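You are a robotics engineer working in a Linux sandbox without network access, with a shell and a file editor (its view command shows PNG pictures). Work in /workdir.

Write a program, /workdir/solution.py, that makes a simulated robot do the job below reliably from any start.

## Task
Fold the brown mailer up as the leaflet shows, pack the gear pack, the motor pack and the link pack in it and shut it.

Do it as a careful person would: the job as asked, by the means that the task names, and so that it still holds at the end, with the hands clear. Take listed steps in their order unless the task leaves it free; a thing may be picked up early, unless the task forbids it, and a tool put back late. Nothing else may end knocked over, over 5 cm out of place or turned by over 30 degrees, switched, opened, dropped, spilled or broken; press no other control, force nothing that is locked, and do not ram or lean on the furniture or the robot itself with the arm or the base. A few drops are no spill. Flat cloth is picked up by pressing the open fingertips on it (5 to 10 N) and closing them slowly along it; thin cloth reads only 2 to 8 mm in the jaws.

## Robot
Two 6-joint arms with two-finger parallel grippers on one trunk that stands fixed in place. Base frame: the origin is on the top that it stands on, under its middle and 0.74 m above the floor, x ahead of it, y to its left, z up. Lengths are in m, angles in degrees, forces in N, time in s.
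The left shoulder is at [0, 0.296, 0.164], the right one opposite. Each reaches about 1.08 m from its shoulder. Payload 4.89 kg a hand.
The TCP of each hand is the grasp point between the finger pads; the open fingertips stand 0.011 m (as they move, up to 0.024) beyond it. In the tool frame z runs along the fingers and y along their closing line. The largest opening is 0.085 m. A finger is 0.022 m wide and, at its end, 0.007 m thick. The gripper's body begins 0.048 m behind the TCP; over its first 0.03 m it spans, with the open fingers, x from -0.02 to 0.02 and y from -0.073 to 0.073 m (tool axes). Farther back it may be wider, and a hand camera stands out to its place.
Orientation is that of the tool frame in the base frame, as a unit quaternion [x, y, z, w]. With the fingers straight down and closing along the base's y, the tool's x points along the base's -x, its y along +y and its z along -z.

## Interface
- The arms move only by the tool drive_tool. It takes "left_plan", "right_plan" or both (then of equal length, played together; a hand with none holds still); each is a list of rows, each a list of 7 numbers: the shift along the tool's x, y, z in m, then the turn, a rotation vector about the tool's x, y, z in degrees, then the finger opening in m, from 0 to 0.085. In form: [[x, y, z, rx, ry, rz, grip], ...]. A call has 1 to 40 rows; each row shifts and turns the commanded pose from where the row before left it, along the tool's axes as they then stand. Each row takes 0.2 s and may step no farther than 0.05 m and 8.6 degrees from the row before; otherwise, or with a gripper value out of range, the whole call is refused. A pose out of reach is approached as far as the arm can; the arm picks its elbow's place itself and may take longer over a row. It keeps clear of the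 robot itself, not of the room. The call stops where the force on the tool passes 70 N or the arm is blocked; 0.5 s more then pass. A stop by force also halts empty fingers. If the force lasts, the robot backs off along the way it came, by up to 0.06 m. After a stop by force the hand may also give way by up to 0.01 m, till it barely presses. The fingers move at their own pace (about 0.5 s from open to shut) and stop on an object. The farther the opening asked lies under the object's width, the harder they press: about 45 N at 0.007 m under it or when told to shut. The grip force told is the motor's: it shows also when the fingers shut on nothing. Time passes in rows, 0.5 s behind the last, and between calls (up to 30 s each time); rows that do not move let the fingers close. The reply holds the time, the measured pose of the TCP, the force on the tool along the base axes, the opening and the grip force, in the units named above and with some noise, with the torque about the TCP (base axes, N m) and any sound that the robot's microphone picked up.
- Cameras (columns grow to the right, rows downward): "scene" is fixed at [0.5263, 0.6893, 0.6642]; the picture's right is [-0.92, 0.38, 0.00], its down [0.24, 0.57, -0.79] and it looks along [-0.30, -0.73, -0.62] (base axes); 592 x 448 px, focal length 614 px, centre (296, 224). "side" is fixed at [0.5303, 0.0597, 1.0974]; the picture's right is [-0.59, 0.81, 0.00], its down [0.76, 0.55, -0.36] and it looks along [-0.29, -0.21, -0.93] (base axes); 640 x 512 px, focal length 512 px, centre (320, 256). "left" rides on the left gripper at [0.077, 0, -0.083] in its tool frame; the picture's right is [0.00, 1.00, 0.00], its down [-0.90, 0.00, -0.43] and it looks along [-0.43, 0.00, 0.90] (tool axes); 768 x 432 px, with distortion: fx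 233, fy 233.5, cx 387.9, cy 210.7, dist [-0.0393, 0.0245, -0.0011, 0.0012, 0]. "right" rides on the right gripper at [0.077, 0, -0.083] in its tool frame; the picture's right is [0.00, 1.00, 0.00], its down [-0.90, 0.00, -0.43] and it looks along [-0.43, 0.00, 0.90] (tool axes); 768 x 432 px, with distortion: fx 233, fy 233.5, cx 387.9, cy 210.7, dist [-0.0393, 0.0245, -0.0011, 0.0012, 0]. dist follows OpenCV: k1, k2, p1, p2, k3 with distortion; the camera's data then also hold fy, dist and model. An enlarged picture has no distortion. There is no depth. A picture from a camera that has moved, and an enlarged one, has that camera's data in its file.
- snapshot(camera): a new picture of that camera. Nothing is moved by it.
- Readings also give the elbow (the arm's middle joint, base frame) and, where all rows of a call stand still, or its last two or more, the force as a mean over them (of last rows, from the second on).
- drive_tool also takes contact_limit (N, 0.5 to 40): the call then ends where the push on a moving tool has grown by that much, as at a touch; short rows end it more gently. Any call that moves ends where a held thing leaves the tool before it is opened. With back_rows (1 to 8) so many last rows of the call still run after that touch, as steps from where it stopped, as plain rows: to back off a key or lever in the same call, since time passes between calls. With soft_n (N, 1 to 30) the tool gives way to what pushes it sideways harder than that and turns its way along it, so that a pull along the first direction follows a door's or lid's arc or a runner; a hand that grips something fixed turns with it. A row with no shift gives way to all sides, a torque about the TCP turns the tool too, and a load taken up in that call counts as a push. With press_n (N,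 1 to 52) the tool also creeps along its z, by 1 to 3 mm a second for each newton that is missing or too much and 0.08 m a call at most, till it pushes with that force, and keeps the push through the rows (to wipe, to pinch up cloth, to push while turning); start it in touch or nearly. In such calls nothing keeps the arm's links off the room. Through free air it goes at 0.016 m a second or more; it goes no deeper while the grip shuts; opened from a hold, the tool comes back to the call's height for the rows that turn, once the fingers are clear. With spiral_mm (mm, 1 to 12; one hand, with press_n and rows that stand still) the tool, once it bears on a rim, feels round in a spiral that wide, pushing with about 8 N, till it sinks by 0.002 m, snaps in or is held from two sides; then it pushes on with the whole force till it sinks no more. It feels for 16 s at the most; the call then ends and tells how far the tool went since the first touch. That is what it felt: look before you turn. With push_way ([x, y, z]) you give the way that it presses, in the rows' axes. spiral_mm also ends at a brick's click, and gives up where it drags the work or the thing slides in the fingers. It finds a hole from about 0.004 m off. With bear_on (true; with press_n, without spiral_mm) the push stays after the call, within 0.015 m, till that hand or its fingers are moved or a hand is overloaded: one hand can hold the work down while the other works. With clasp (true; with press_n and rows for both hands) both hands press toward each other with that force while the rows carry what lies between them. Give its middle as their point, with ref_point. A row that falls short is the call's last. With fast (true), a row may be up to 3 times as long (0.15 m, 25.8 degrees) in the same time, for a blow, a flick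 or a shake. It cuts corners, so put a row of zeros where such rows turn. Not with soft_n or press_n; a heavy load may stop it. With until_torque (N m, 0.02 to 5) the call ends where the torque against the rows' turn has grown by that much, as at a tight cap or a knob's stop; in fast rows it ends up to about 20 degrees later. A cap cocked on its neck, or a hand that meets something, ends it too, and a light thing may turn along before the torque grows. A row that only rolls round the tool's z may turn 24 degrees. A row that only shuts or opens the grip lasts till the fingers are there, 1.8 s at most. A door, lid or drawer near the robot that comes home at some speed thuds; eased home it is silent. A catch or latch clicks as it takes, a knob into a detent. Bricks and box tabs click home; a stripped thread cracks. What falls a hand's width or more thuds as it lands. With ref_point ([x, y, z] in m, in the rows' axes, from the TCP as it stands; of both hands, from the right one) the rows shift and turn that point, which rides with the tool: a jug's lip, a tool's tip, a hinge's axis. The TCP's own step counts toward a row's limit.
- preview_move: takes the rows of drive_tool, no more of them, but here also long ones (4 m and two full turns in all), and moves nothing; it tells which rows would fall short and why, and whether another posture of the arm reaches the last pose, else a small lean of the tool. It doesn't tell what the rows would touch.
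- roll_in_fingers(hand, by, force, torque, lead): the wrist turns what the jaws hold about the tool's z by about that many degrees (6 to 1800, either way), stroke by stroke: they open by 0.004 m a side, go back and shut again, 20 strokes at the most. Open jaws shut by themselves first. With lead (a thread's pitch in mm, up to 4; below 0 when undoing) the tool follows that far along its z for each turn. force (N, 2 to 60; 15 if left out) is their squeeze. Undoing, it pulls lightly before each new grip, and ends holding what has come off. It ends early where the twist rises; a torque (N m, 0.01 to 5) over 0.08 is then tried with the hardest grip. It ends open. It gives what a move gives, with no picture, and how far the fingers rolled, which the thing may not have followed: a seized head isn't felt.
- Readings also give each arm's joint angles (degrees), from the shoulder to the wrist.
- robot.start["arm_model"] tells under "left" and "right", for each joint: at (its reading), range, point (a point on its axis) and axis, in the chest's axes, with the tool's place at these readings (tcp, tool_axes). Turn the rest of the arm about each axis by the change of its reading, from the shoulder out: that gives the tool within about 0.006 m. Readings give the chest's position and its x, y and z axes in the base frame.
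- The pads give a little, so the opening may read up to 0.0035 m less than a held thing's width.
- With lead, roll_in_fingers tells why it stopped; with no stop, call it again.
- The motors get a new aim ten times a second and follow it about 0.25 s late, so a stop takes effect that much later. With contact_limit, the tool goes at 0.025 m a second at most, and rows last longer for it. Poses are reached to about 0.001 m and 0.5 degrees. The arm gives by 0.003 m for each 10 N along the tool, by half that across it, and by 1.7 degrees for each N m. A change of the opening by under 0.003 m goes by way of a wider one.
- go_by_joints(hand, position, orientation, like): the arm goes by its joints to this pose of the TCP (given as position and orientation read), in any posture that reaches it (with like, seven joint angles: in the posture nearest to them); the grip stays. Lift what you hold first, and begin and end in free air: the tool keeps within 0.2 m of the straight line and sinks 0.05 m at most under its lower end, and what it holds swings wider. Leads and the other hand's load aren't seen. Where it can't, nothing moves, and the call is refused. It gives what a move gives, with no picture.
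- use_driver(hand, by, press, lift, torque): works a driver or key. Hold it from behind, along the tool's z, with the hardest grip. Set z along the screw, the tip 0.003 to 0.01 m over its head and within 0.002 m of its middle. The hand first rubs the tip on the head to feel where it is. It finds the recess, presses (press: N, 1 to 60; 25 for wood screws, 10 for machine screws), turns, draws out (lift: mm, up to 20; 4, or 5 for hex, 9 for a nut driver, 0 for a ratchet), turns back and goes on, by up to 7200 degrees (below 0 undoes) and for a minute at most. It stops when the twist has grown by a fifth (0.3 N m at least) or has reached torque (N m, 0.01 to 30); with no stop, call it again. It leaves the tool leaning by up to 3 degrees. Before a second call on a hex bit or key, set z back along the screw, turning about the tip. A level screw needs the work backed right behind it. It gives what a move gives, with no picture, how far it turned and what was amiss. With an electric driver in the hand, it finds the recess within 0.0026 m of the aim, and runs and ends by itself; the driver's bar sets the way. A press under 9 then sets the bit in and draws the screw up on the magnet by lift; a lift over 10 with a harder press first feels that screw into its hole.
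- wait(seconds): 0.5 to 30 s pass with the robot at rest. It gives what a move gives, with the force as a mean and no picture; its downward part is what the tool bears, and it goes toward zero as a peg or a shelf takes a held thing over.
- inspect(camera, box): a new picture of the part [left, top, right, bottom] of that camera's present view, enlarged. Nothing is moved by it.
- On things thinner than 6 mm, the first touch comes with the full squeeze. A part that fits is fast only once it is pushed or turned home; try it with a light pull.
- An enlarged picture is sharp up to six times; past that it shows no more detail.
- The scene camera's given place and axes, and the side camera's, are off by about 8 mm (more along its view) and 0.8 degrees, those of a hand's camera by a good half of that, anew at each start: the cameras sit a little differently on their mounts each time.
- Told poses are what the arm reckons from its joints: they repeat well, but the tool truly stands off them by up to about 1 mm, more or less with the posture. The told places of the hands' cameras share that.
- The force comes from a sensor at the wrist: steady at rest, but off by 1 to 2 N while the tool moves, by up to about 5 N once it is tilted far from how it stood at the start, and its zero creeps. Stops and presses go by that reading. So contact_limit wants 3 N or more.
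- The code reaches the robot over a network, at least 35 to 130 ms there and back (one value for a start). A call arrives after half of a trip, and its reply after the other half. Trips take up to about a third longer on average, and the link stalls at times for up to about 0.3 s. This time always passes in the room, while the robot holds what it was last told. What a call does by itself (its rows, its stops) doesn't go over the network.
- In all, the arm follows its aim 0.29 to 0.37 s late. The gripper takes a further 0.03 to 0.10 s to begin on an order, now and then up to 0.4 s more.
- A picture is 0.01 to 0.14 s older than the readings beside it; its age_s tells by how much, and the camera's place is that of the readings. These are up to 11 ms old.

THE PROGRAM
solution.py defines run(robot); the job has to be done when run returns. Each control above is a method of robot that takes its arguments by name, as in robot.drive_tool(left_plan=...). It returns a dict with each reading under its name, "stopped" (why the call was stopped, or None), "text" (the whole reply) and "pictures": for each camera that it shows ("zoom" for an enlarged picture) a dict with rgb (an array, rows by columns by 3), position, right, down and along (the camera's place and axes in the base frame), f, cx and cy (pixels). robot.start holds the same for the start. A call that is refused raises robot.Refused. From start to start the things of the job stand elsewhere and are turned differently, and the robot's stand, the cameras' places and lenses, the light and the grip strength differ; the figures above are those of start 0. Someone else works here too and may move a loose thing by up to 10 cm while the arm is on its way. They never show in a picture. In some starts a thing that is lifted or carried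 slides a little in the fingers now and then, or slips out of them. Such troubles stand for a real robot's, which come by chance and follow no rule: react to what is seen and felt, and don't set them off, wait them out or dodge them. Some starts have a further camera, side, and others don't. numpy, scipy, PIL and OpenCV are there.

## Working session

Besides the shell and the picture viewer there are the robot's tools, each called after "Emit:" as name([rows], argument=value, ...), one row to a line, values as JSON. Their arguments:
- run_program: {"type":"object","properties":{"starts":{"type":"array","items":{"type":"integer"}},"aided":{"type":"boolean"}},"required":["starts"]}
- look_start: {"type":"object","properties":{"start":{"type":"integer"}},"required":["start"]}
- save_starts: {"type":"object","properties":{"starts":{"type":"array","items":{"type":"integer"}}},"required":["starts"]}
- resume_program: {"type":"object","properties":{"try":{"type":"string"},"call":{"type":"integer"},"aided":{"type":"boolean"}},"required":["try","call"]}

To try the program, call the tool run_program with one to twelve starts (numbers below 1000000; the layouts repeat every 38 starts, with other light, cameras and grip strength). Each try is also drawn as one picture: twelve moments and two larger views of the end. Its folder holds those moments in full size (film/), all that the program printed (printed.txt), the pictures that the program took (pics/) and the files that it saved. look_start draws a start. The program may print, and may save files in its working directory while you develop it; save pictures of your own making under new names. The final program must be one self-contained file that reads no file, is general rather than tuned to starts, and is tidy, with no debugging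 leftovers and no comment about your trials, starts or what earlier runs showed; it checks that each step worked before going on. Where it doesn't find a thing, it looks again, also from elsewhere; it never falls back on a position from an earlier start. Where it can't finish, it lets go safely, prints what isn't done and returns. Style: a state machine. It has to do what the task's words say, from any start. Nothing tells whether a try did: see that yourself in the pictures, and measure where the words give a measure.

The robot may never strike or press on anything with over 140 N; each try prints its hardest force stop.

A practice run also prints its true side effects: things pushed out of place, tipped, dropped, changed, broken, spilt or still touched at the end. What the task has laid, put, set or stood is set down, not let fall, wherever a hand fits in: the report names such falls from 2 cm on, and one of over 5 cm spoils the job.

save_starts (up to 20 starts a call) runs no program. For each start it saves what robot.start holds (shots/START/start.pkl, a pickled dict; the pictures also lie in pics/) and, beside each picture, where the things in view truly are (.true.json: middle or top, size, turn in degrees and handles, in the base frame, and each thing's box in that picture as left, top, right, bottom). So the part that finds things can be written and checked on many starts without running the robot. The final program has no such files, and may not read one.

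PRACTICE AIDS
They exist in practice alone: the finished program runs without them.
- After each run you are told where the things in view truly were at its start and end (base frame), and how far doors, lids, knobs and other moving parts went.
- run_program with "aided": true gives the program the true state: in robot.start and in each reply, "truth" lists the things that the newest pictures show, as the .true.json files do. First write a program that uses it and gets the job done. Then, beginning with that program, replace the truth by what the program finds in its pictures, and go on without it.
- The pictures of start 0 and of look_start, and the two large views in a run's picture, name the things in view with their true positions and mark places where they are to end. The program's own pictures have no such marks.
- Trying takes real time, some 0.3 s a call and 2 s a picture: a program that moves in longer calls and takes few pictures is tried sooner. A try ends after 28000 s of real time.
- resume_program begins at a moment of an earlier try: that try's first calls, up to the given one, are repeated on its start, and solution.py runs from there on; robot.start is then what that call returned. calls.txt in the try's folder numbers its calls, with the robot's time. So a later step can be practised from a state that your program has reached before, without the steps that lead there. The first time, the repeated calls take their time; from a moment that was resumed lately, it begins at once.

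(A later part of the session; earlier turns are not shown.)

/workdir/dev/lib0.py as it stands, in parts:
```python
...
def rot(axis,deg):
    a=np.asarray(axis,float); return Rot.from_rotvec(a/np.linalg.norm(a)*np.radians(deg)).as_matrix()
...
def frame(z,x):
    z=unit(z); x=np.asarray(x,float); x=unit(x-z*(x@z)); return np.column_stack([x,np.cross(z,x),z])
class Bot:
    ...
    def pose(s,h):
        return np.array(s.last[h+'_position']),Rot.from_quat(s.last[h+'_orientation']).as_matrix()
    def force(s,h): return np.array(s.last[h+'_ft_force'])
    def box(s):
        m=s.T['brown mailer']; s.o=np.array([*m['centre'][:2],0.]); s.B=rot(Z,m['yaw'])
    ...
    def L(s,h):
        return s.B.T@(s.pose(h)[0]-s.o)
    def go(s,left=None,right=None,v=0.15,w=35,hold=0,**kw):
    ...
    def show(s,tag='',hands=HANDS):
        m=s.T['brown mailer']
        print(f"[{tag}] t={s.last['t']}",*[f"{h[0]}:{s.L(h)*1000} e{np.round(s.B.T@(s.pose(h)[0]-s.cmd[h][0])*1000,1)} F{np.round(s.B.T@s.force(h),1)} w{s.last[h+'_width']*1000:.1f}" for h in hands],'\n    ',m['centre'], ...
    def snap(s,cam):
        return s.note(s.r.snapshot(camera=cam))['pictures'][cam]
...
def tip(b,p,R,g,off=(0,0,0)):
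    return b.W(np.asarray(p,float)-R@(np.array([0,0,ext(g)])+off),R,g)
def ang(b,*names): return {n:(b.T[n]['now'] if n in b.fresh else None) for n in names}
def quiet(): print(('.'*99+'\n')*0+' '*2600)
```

Emit:
resume_program(try="006_start6", call=3, aided=true)

```text
start 6: the program ran to its end; ended at 80 s after 23 calls; force stops 0; side effects: order is still touched; picture: runs/008_start6/film.png
truly, at the start (base frame, m): brown mailer middle [0.34, -0.075, 0.002], turned 85.0 degrees; gear pack middle [0.234, -0.441, 0.008], turned -88.0 degrees; brown mailer inside top [0.336, -0.074, 0.003], turned 85.0 degrees; motor pack middle [0.138, 0.247, 0.009], turned -72.0 degrees; link pack middle [0.317, 0.303, 0.008], turned 161.0 degrees; brown mailer left front ear middle [0.43, -0.218, 0.002], turned to -0.0 degrees (shut 90.0, open 0.0); brown mailer right front ear middle [0.454, 0.051, 0.002], turned to -0.0 degrees (shut 90.0, open 0.0); brown mailer right inner wall middle [0.361, 0.149, 0.002], turned to 0.0 degrees (shut 90.0, open 0.0); brown mailer front wall middle [0.443, -0.084, 0.002], turned to 0.0 degrees (shut 90.0, open 0.0); brown mailer right wall top middle [0.357, 0.109, 0.002], turned to 0.0 degrees (shut 90.0, open 0.0); brown mailer left inner wall middle [0.32, -0.298, 0.002], turned to 0.0 degrees (shut 90.0, open 0.0); brown mailer left wall top middle [0.324, -0.259, 0.002], turned to 0.0 degrees (shut 90.0, open 0.0); brown mailer left outer wall middle [0.328, -0.219, 0.002], turned to 0.0 degrees (shut 90.0, open 0.0); brown mailer right outer wall middle [0.353, 0.07, 0.002], turned to -0.0 degrees (shut 90.0, open 0.0)
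truly, at the end (base frame, m): brown mailer middle [0.347, -0.075, 0.002], turned 85.0 degrees; gear pack middle [0.234, -0.441, 0.008], turned -88.0 degrees; brown mailer inside top [0.343, -0.074, 0.003], turned 85.0 degrees; motor pack middle [0.138, 0.247, 0.009], turned -72.0 degrees; link pack middle [0.317, 0.303, 0.008], turned 161.0 degrees; brown mailer front wall middle [0.431, -0.081, 0.033], turned to 60.5 degrees (shut 90.0, open 0.0); brown mailer left front ear middle [0.42, -0.216, 0.032], turned to 0.0 degrees (shut 90.0, open 0.0); brown mailer right front ear middle [0.441, 0.053, 0.032], turned to -0.0 degrees (shut 90.0, open 0.0); brown mailer back wall middle [0.244, -0.066, 0.002], turned to -0.0 degrees (shut 90.0, open 0.0); brown mailer left outer wall middle [0.335, -0.219, 0.002], turned to 0.0 degrees (shut 90.0, open 0.0); brown mailer right outer wall middle [0.358, 0.07, 0.002], turned to 0.0 degrees (shut 90.0, open 0.0); brown mailer left wall top middle [0.332, -0.259, 0.002], turned to -0.0 degrees (shut 90.0, open 0.0); brown mailer right wall top middle [0.362, 0.11, 0.002], turned to 0.0 degrees (shut 90.0, open 0.0); brown mailer left back ear middle [0.235, -0.201, 0.002], turned to 0.0 degrees (shut 90.0, open 0.0); brown mailer right back ear middle [0.256, 0.068, 0.002], turned to 0.0 degrees (shut 90.0, open 0.0); brown mailer left inner wall middle [0.329, -0.298, 0.002], turned to -0.0 degrees (shut 90.0, open 0.0)
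truly, parts that move: brown mailer left front ear turns from 90 (shut) to 0 (open) degrees: -0 at the start, -0 to -0 on the way, 0 at the end; brown mailer right front ear turns from 90 (shut) to 0 (open) degrees: -0 at the start, -0 to -0 on the way, -0 at the end; brown mailer right inner wall turns from 90 (shut) to 0 (open) degrees: 0 at the start, 0 to 0 on the way, 0 at the end; brown mailer front wall turns from 90 (shut) to 0 (open) degrees: 0 at the start, 0 to 109.6 on the way, 60.5 at the end; brown mailer right wall top turns from 90 (shut) to 0 (open) degrees: 0 at the start, 0 to 0 on the way, 0 at the end; brown mailer left inner wall turns from 90 (shut) to 0 (open) degrees: 0 at the start, 0 to 0 on the way, -0 at the end; brown mailer left wall top turns from 90 (shut) to 0 (open) degrees: 0 at the start, 0 to 0 on the way, -0 at the end; brown mailer left outer wall turns from 90 (shut) to 0 (open) degrees: 0 at the start, 0 to 0 on the way, 0 at the end
```

```bash
cd /workdir; dev/p
```

```text
== /workdir/runs/008_start6/
[bear] t=12.3 l:[  28.753  -189.8163   61.5   ] e[-1.2  0.9 -0.4] F[-1.   0.2  0. ] w0.0 r:[  0.1725 -55.8977  16.5   ] e[0. 0. 0.] F[-2.8  1.8 15.9] w85.7
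     [0.341, -0.074, 0.002] 85.0 0 {'front wall': 0.0, 'left front ear': 0.0, 'right front ear': 0.0, 'left outer wall': 0.0, 'right outer wall': 0.0, 'back wall': -0.0, 'left wall top': -0.0, 'right wall top': -0.0, 'left back ear': 0.0, 'right back ear': -0.0, 'left inner wall': -0.0}
20 {'front wall': 21.2} [-2.0435 -1.8853 -2.1   ] [-2.4481  1.5927 15.9   ] 0 [0.341, -0.074, 0.002]
  rel {'front wall': 6.5} [-1.0485  0.5106 -0.1   ]
45 {'front wall': 44.1} [ 0.1706 -3.0969 -3.9   ] [-1.7246  1.3548 16.    ] 0 [0.341, -0.074, 0.002]
  rel {'front wall': 19.8} [-0.6587  0.645   0.4   ]
70 {'front wall': 69.4} [-0.4957 -4.6609 -5.1   ] [-2.0982  3.3298 16.2   ] 0 [0.341, -0.074, 0.002]
  rel {'front wall': 33.9} [-0.8405  0.4284  0.1   ]
90 {'front wall': 91.3} [-2.0846 -6.0045 -2.    ] [-0.2913 10.2135 13.7   ] 0 [0.342, -0.074, 0.002]
  rel {'front wall': 45.7} [-1.0049  0.0125  0.3   ]
  wait {'front wall': 45.7}
110 {'front wall': 107.6} [ -1.6626 -17.7123  -0.1   ] [ 2.7646 14.2953 13.    ] 0 [0.343, -0.074, 0.002]
  rel {'front wall': 55.6} [-1.4818  0.8742 -0.1   ]
125 {'front wall': 109.6} [  0.5487 -38.3983  16.8   ] [ 1.8346 28.3678 13.9   ] 0 [0.34, -0.074, 0.002]
  rel {'front wall': 60.5} [-1.7458  0.4496 -0.1   ]
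  wait {'front wall': 60.5}
[end] t=80.0 l:[  29.3396 -185.047    23.2   ] e[-0.7  1.2 -1.2] F[-1.1  0.5 -0.4] w0.0 r:[  0.4751 -54.767   16.2   ] e[ 0.3  1.1 -0.3] F[-1.3  4.9 16.1] w86.4
     [0.347, -0.075, 0.002] 85.0 0 {'front wall': 60.5, 'left front ear': 0.0, 'right front ear': -0.0, 'back wall': -0.0, 'left outer wall': 0.0, 'right outer wall': 0.0, 'left wall top': -0.0, 'right wall top': 0.0, 'left back ear': 0.0, 'right back ear': 0.0, 'left inner wall': -0.0}
```

```bash
cd /workdir
cat > dev/e.py <<'E'
def run(robot):
    t0=time.time()
    b=Bot(robot); b.box(); W=b.W
    D=frame(-Z,Y)
    T=rot(X,50)@D
    H=rot(X,-15)@D
    b.go(right=tip(b,[0,-0.04,0.02],H,0.085,[0.011,0,0]))
    b.go(left=tip(b,[0.03,-0.125,0.03],T,0.0,[0.011,0,0]),right=tip(b,[0,0.04,0.005],H,0.085,[0.011,0,0]))
    r=b.go(right=(None,),hold=4,press_n=25,bear_on=True,push_way=list(H.T@-Z))
    for A in (90,125,145,160,175):
        arc=[]
        for a in np.linspace(45,A,max(2,int((A-45)/10))):
            c,s=np.cos(np.radians(a)),np.sin(np.radians(a))
            n=np.array([0,-s,-c])*np.array([1,1,1]); 
            arc.append(tip(b,np.array([0.03,-0.0665-0.055*c,0.0015+0.055*s])+n*(0.0015+0.011*abs(n@T[:,0])),T,0.0))
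        r=b.go(left=arc,v=0.05,contact_limit=20); print(A,ang(b,'front wall'),b.B.T@b.force('left'),b.B.T@b.force('right'),b.T['brown mailer']['tilt'],b.T['brown mailer']['centre'],b.last['left_ft_torque'])
        b.go(left=(arc[::-1] if not r['stopped'] else arc[-4::-1]),v=0.08); print('  rel',ang(b,'front wall'),b.B.T@b.force('left'))
        if r['stopped']: break
    b.show('end');print(time.time()-t0);quiet()
E
cat dev/lib0.py dev/e.py > solution.py; tail -1 runs/008_start6/calls.txt
```

```text
26 80.0 s wait
```

Emit:
resume_program(try="008_start6", call=12, aided=true)

```text
start 6: the program ran to its end; ended at 38 s after 5 calls; force stops 0; side effects: order is still touched; picture: runs/009_start6/film.png
truly, at the start (base frame, m): brown mailer middle [0.34, -0.075, 0.002], turned 85.0 degrees; gear pack middle [0.234, -0.441, 0.008], turned -88.0 degrees; brown mailer inside top [0.336, -0.074, 0.003], turned 85.0 degrees; motor pack middle [0.138, 0.247, 0.009], turned -72.0 degrees; link pack middle [0.317, 0.303, 0.008], turned 161.0 degrees; brown mailer left front ear middle [0.43, -0.218, 0.002], turned to -0.0 degrees (shut 90.0, open 0.0); brown mailer right front ear middle [0.454, 0.051, 0.002], turned to -0.0 degrees (shut 90.0, open 0.0); brown mailer right inner wall middle [0.361, 0.149, 0.002], turned to 0.0 degrees (shut 90.0, open 0.0); brown mailer front wall middle [0.443, -0.084, 0.002], turned to 0.0 degrees (shut 90.0, open 0.0); brown mailer right wall top middle [0.357, 0.109, 0.002], turned to 0.0 degrees (shut 90.0, open 0.0); brown mailer left inner wall middle [0.32, -0.298, 0.002], turned to 0.0 degrees (shut 90.0, open 0.0); brown mailer left wall top middle [0.324, -0.259, 0.002], turned to 0.0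 degrees (shut 90.0, open 0.0); brown mailer left outer wall middle [0.328, -0.219, 0.002], turned to 0.0 degrees (shut 90.0, open 0.0); brown mailer right outer wall middle [0.353, 0.07, 0.002], turned to -0.0 degrees (shut 90.0, open 0.0)
truly, at the end (base frame, m): brown mailer middle [0.324, -0.073, 0.002], turned 85.0 degrees; gear pack middle [0.234, -0.441, 0.008], turned -88.0 degrees; brown mailer inside top [0.32, -0.072, 0.003], turned 85.0 degrees; motor pack middle [0.138, 0.247, 0.009], turned -72.0 degrees; link pack middle [0.317, 0.303, 0.008], turned 161.0 degrees; brown mailer front wall middle [0.424, -0.082, 0.013], turned to 18.8 degrees (shut 90.0, open 0.0); brown mailer back wall middle [0.221, -0.063, 0.002], turned to 0.0 degrees (shut 90.0, open 0.0); brown mailer right front ear middle [0.435, 0.053, 0.013], turned to 0.0 degrees (shut 90.0, open 0.0); brown mailer right outer wall middle [0.337, 0.072, 0.002], turned to 0.3 degrees (shut 90.0, open 0.0); brown mailer left outer wall middle [0.311, -0.217, 0.002], turned to 0.4 degrees (shut 90.0, open 0.0); brown mailer right back ear middle [0.235, 0.071, 0.002], turned to 0.2 degrees (shut 90.0, open 0.0); brown mailer left back ear middle [0.21, -0.198, 0.002], turned to 0.1 degrees (shut 90.0, open 0.0); brown mailer left front ear middle [0.411, -0.216, 0.013], turned to 0.0 degrees (shut 90.0, open 0.0); brown mailer right wall top middle [0.341, 0.111, 0.002], turned to -0.0 degrees (shut 90.0, open 0.0); brown mailer left wall top middle [0.307, -0.257, 0.002], turned to -0.1 degrees (shut 90.0, open 0.0); brown mailer lid middle [0.12, -0.054, 0.002], turned to -0.0 degrees (shut 90.0, open 0.0)
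truly, parts that move: brown mailer left front ear turns from 90 (shut) to 0 (open) degrees: -0 at the start, -0 to -0 on the way, 0 at the end; brown mailer right front ear turns from 90 (shut) to 0 (open) degrees: -0 at the start, -0 to -0 on the way, 0 at the end; brown mailer right inner wall turns from 90 (shut) to 0 (open) degrees: 0 at the start, 0 to 0 on the way, -0 at the end; brown mailer front wall turns from 90 (shut) to 0 (open) degrees: 0 at the start, 0 to 44.1 on the way, 18.8 at the end; brown mailer right wall top turns from 90 (shut) to 0 (open) degrees: 0 at the start, 0 to 0 on the way, -0 at the end; brown mailer left inner wall turns from 90 (shut) to 0 (open) degrees: 0 at the start, 0 to 0 on the way, -0 at the end; brown mailer left wall top turns from 90 (shut) to 0 (open) degrees: 0 at the start, -0.1 to 0 on the way, -0.1 at the end; brown mailer left outer wall turns from 90 (shut) to 0 (open) degrees: 0 at the start, 0 to 0.4 on the way, 0.4 at the end
```

```bash
cd /workdir; dev/p; MUJOCO_GL=osmesa python3 -c "
import mujoco,time
m=mujoco.MjModel.from_xml_string('<mujoco><worldbody><light pos=\"0 0 1\"/><geom size=\".1\"/></worldbody></mujoco>');d=mujoco.MjData(m);mujoco.mj_forward(m,d)
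r=mujoco.Renderer(m,300,400);r.update_scene(d);t=time.time();print(r.render().mean(),time.time()-t)" 2>&1 | tail -2; uptime
```

```text
== /workdir/runs/009_start6/
STOP stopped in row 9 (left hand): the force on the tool changed by as much as was asked; the commanded pose now lies on the row's line, as far along as the tool got
90 {'front wall': 18.8} [-0.0996 -0.0087  0.    ] [-2.4842  4.2998 25.    ] 0 [0.324, -0.073, 0.002] [-0.02, -0.03, -0.04]
  rel {'front wall': 18.8} [-0.8405  0.4284 -0.2   ]
[end] t=37.6 l:[  30.2392 -133.372    46.4   ] e[ 0.2 -0.9 -0.5] F[-0.8  0.4 -0.2] w0.0 r:[ 0.9219 34.2105 14.9   ] e[ 0.5  2.  -0.2] F[-2.5  4.5 25.2] w85.9
     [0.324, -0.073, 0.002] 85.0 0 {'front wall': 18.8, 'back wall': 0.0, 'right front ear': 0.0, 'right outer wall': 0.3, 'left outer wall': 0.4, 'right back ear': 0.2, 'left back ear': 0.1, 'left front ear': 0.0, 'right wall top': -0.0, 'left wall top': -0.1, 'lid': -0.0}
20.09176993370056
                                        ^^^^^^^^^^^^^^^^
AttributeError: 'NoneType' object has no attribute 'glGetError'
 14:54:56 up 49 min,  0 users,  load average: 0.04, 0.02, 0.00
```

```bash
cd /workdir; cat > dev/e.py <<'E'
def run(robot):
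    t0=time.time()
    b=Bot(robot); b.box(); W=b.W
    D=frame(-Z,Y)
    T=rot(X,60)@D
    H=rot(X,-15)@D
    b.go(left=[tip(b,[0.03,-0.16,0.005],T,0.0),tip(b,[0.03,-0.128,0.008],T,0.0),tip(b,[0.03,-0.122,0.02],T,0.0)],v=0.04)
    b.go(right=(b.pose('right')[0]+0.03*Z,)); b.box()
    b.go(right=tip(b,[0,0.04,0.01],H,0.085,[0.011,0,0]))
    r=b.go(right=(None,),hold=6,press_n=25,bear_on=True,push_way=list(H.T@-Z)); b.box(); b.show('hold')
    for A in (90,125,145,160,175):
        arc=[]
        for a in np.linspace(35,A,max(2,int((A-35)/10))):
            c,s=np.cos(np.radians(a)),np.sin(np.radians(a))
            n=np.array([0,-s,-c])
            arc.append(tip(b,np.array([0.03,-0.0665-0.055*c,0.0015+0.055*s])+n*(0.0015+0.011*abs(n@T[:,0])),T,0.0))
        r=b.go(left=arc,v=0.05,hold=2); print(A,ang(b,'front wall'),b.B.T@b.force('left'),b.B.T@b.force('right'),b.T['brown mailer']['tilt'],b.T['brown mailer']['centre'],b.last['left_ft_torque'])
        f=np.linalg.norm(b.force('left'))
        b.go(left=(arc[::-1] if not r['stopped'] else arc[-4::-1]),v=0.12); print('  rel',ang(b,'front wall'),b.B.T@b.force('left'))
        if r['stopped'] or f>30: break
    b.box()
    S=frame(-Z,X)
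    b.go(left=[tip(b,[0.1,-0.16,0.1],T,0.0),tip(b,[0.285,0,0.1],S,0.0)],w=40)
    b.go(right=(b.pose('right')[0]+0.02*Z,))
    H=rot(Y,-20)@frame(-Z,-X)
    b.go(left=tip(b,[0.285,0,0.01],S,0.0),right=tip(b,[0.07,0.01,0.01],H,0.06,[0.011,0,0]))
    r=b.go(right=(None,),hold=6,press_n=25,bear_on=True,push_way=list(H.T@-Z)); b.box(); b.show('hold')
    b.go(left=tip(b,[0.28,0,0.0003],S,0.0),v=0.03)
    b.go(left=tip(b,[0.26,0,0.0003],S,0.0),v=0.006,contact_limit=4); b.show('edge')
    p=b.L('left')
    b.go(left=[tip(b,[p[0]-0.001,0,0.0003],S,0.0),tip(b,[p[0]-0.0015,0,0.01],S,0.0),tip(b,[p[0]-0.003,0,0.02],S,0.0)],v=0.02); b.show('lift')
    b.snap('left'); b.snap('right')
    print(time.time()-t0);quiet()
E
cat dev/lib0.py dev/e.py > solution.py
```

```text
(no output)
```

Emit:
resume_program(try="008_start6", call=12, aided=true)

```text
start 6: the program ran to its end; ended at 92 s after 23 calls; force stops 0; side effects: order is still touched; order right inner is still touched; picture: runs/010_start6/film.png
truly, at the start (base frame, m): brown mailer middle [0.34, -0.075, 0.002], turned 85.0 degrees; gear pack middle [0.234, -0.441, 0.008], turned -88.0 degrees; brown mailer inside top [0.336, -0.074, 0.003], turned 85.0 degrees; motor pack middle [0.138, 0.247, 0.009], turned -72.0 degrees; link pack middle [0.317, 0.303, 0.008], turned 161.0 degrees; brown mailer left front ear middle [0.43, -0.218, 0.002], turned to -0.0 degrees (shut 90.0, open 0.0); brown mailer right front ear middle [0.454, 0.051, 0.002], turned to -0.0 degrees (shut 90.0, open 0.0); brown mailer right inner wall middle [0.361, 0.149, 0.002], turned to 0.0 degrees (shut 90.0, open 0.0); brown mailer front wall middle [0.443, -0.084, 0.002], turned to 0.0 degrees (shut 90.0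, open 0.0); brown mailer right wall top middle [0.357, 0.109, 0.002], turned to 0.0 degrees (shut 90.0, open 0.0); brown mailer left inner wall middle [0.32, -0.298, 0.002], turned to 0.0 degrees (shut 90.0, open 0.0); brown mailer left wall top middle [0.324, -0.259, 0.002], turned to 0.0 degrees (shut 90.0, open 0.0); brown mailer left outer wall middle [0.328, -0.219, 0.002], turned to 0.0 degrees (shut 90.0, open 0.0); brown mailer right outer wall middle [0.353, 0.07, 0.002], turned to -0.0 degrees (shut 90.0, open 0.0)
truly, at the end (base frame, m): brown mailer middle [0.353, -0.053, 0.002], turned 88.0 degrees; gear pack middle [0.234, -0.441, 0.008], turned -88.0 degrees; brown mailer inside top [0.349, -0.053, 0.003], turned 88.0 degrees; motor pack middle [0.138, 0.247, 0.009], turned -72.0 degrees; link pack middle [0.317, 0.303, 0.008], turned 161.0 degrees; brown mailer right inner wall middle [0.363, 0.17, 0.013], turned to 4.2 degrees (shut 90.0, open 0.0); brown mailer right wall top middle [0.361, 0.131, 0.005], turned to 4.4 degrees (shut 90.0, open 0.0); brown mailer right outer wall middle [0.359, 0.092, 0.003], turned to 2.7 degrees (shut 90.0, open 0.0); brown mailer back wall middle [0.25, -0.049, 0.002], turned to 0.0 degrees (shut 90.0, open 0.0); brown mailer front wall middle [0.422, -0.056, 0.038], turned to 86.6 degrees (shut 90.0, open 0.0); brown mailer right back ear middle [0.257, 0.086, 0.002], turned to 0.0 degrees (shut 90.0, open 0.0); brown mailer right front ear middle [0.445, 0.072, 0.036], turned to -36.8 degrees (shut 90.0, open 0.0); brown mailer lid middle [0.149, -0.045, 0.002], turned to -0.0 degrees (shut 90.0, open 0.0); brown mailer right lid wing middle [0.153, 0.08, 0.002], turned to 0.0 degrees (shut 90.0, open 0.0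); brown mailer left outer wall middle [0.347, -0.198, 0.002], turned to 0.0 degrees (shut 90.0, open 0.0); brown mailer left back ear middle [0.246, -0.184, 0.002], turned to 0.0 degrees (shut 90.0, open 0.0)
truly, parts that move: brown mailer left front ear turns from 90 (shut) to 0 (open) degrees: -0 at the start, -76.4 to -0 on the way, -36.8 at the end; brown mailer right front ear turns from 90 (shut) to 0 (open) degrees: -0 at the start, -76.4 to -0 on the way, -36.8 at the end; brown mailer right inner wall turns from 90 (shut) to 0 (open) degrees: 0 at the start, 0 to 4.2 on the way, 4.2 at the end; brown mailer front wall turns from 90 (shut) to 0 (open) degrees: 0 at the start, 0 to 161.1 on the way, 86.6 at the end; brown mailer right wall top turns from 90 (shut) to 0 (open) degrees: 0 at the start, 0 to 4.4 on the way, 4.4 at the end; brown mailer left inner wall turns from 90 (shut) to 0 (open) degrees: 0 at the start, 0 to 0 on the way, -0 at the end; brown mailer left wall top turns from 90 (shut) to 0 (open) degrees: 0 at the start, 0 to 0 on the way, -0 at the end; brown mailer left outer wall turns from 90 (shut) to 0 (open) degrees: 0 at the start, 0 to 0.2 on the way, 0 at the end
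```

```bash
cd /workdir; dev/p
```

```text
== /workdir/runs/010_start6/
[hold] t=36.3 l:[  30.5279 -146.9987   31.    ] e[ 0.2 -0.3 -0.9] F[-0.6  0.2 -2. ] w0.0 r:[ 0.3515 31.5507 15.3   ] e[0. 0. 0.] F[-4.1  2.5 25.2] w85.7
     [0.337, -0.074, 0.002] 85.0 0 {'front wall': 28.2, 'back wall': 0.0, 'right front ear': 0.0, 'right outer wall': 0.0, 'left outer wall': 0.1, 'right back ear': 0.0, 'left back ear': 0.0, 'left front ear': 0.0, 'lid': 0.2, 'right wall top': -0.0, 'left wall top': -0.0}
90 {'front wall': 88.2} [-0.0723 -2.6163 -1.4   ] [-4.0296  2.4582 23.8   ] 0 [0.337, -0.074, 0.002] [0.06, -0.15, -0.18]
  rel {'front wall': 43.8} [-1.0136  0.1121  0.2   ]
125 {'front wall': 121.6} [-0.6949 -4.6784  0.5   ] [-3.4231  2.4108 23.7   ] 0 [0.337, -0.074, 0.002] [0.05, -0.17, -0.14]
  rel {'front wall': 62.4} [-0.9402  0.4197  0.2   ]
145 {'front wall': 138.2} [-2.4868 -7.1439  5.6   ] [-3.1978  2.1294 23.3   ] 0 [0.337, -0.074, 0.002] [0.01, -0.13, -0.11]
  rel {'front wall': 71.9} [-1.3473  0.4844  0.    ]
160 {'front wall': 147.2} [ -2.2117 -11.4363  16.5   ] [-3.1069  2.2377 23.4   ] 0 [0.337, -0.074, 0.002] [0.0, -0.04, -0.05]
  rel {'front wall': 79.4} [-1.1132  0.1034  0.4   ]
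175 {'front wall': 161.1} [ -0.6875 -10.4999  23.6   ] [-2.3485  1.6014 24.3   ] 0 [0.337, -0.074, 0.002] [0.07, -0.02, -0.16]
  rel {'front wall': 87.0} [-1.0485  0.5106  0.2   ]
[hold] t=85.2 l:[262.9959  -1.0222  35.    ] e[-0.1 -1.4  1.1] F[-0.1 -0.2 -0.2] w0.0 r:[52.0083 20.7277 23.    ] e[0. 0. 0.] F[-7.2  2.4 26. ] w62.4
     [0.353, -0.053, 0.002] 88.0 0 {'right inner wall': -0.0, 'right wall top': 0.0, 'right outer wall': 0.0, 'back wall': 0.0, 'front wall': 86.6, 'right back ear': 0.0, 'right front ear': -36.8, 'lid': -0.0, 'right lid wing': 0.0, 'left outer wall': 0.0, 'left back ear': 0.0}
STOP stopped in row 12 (left hand): the force on the tool changed by as much as was asked; the commanded pose now lies on the row's line, as far along as the tool got
[edge] t=89.7 l:[269.9091  -1.2811  25.8   ] e[0. 0. 0.] F[ 0.6 -0.3 -0.8] w0.0 r:[52.1082 20.7312 23.    ] e[0.1 0.  0. ] F[-6.9  2.8 25.9] w62.4
     [0.353, -0.053, 0.002] 88.0 0 {'right inner wall': -0.0, 'right wall top': -0.0, 'right outer wall': 0.1, 'back wall': 0.0, 'front wall': 86.6, 'right back ear': 0.0, 'right front ear': -36.8, 'lid': -0.0, 'right lid wing': 0.0, 'left outer wall': 0.0, 'left back ear': 0.0}
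[lift] t=91.9 l:[267.8859  -0.6513  43.5   ] e[ 1.  -0.7 -0.4] F[ 4.5 -1.6 -0.1] w0.0 r:[52.1082 20.7312 23.    ] e[0.1 0.  0. ] F[-7.   2.7 25.9] w62.4
     [0.353, -0.053, 0.002] 88.0 0 {'right inner wall': 4.2, 'right wall top': 4.4, 'right outer wall': 2.7, 'back wall': 0.0, 'front wall': 86.6, 'right back ear': 0.0, 'right front ear': -36.8, 'lid': -0.0, 'right lid wing': 0.0, 'left outer wall': 0.0, 'left back ear': 0.0}
162.85465335845947
```

```bash
cd /workdir
cat > /tmp/r.py <<'E'
import json,numpy as np,cv2
c=json.load(open('runs/003_start16/pics/006_zoom.json')); im=cv2.imread('runs/003_start16/z5.png')
a=np.radians(-86.3);B=np.array([[np.cos(a),-np.sin(a),0],[np.sin(a),np.cos(a),0],[0,0,1]]);o=np.array([.14,.007,.003])
s=0.0005
xs=np.arange(-.29,.29,s);ys=np.arange(.36,-.16,-s)
XX,YY=np.meshgrid(xs,ys);P=np.stack([XX,YY,0*XX],-1)@B.T+o-c['position']
u=c['cx']+c['f']*(P@c['right'])/(P@c['along']);v=c['cy']+c['f']*(P@c['down'])/(P@c['along'])
out=cv2.remap(im,u.astype('f'),v.astype('f'),cv2.INTER_CUBIC)
out=np.clip(out*1.6,0,255).astype('uint8')
cv2.imwrite('/tmp/r.png',out)
E
python3 /tmp/r.py
```

```text
(no output)
```

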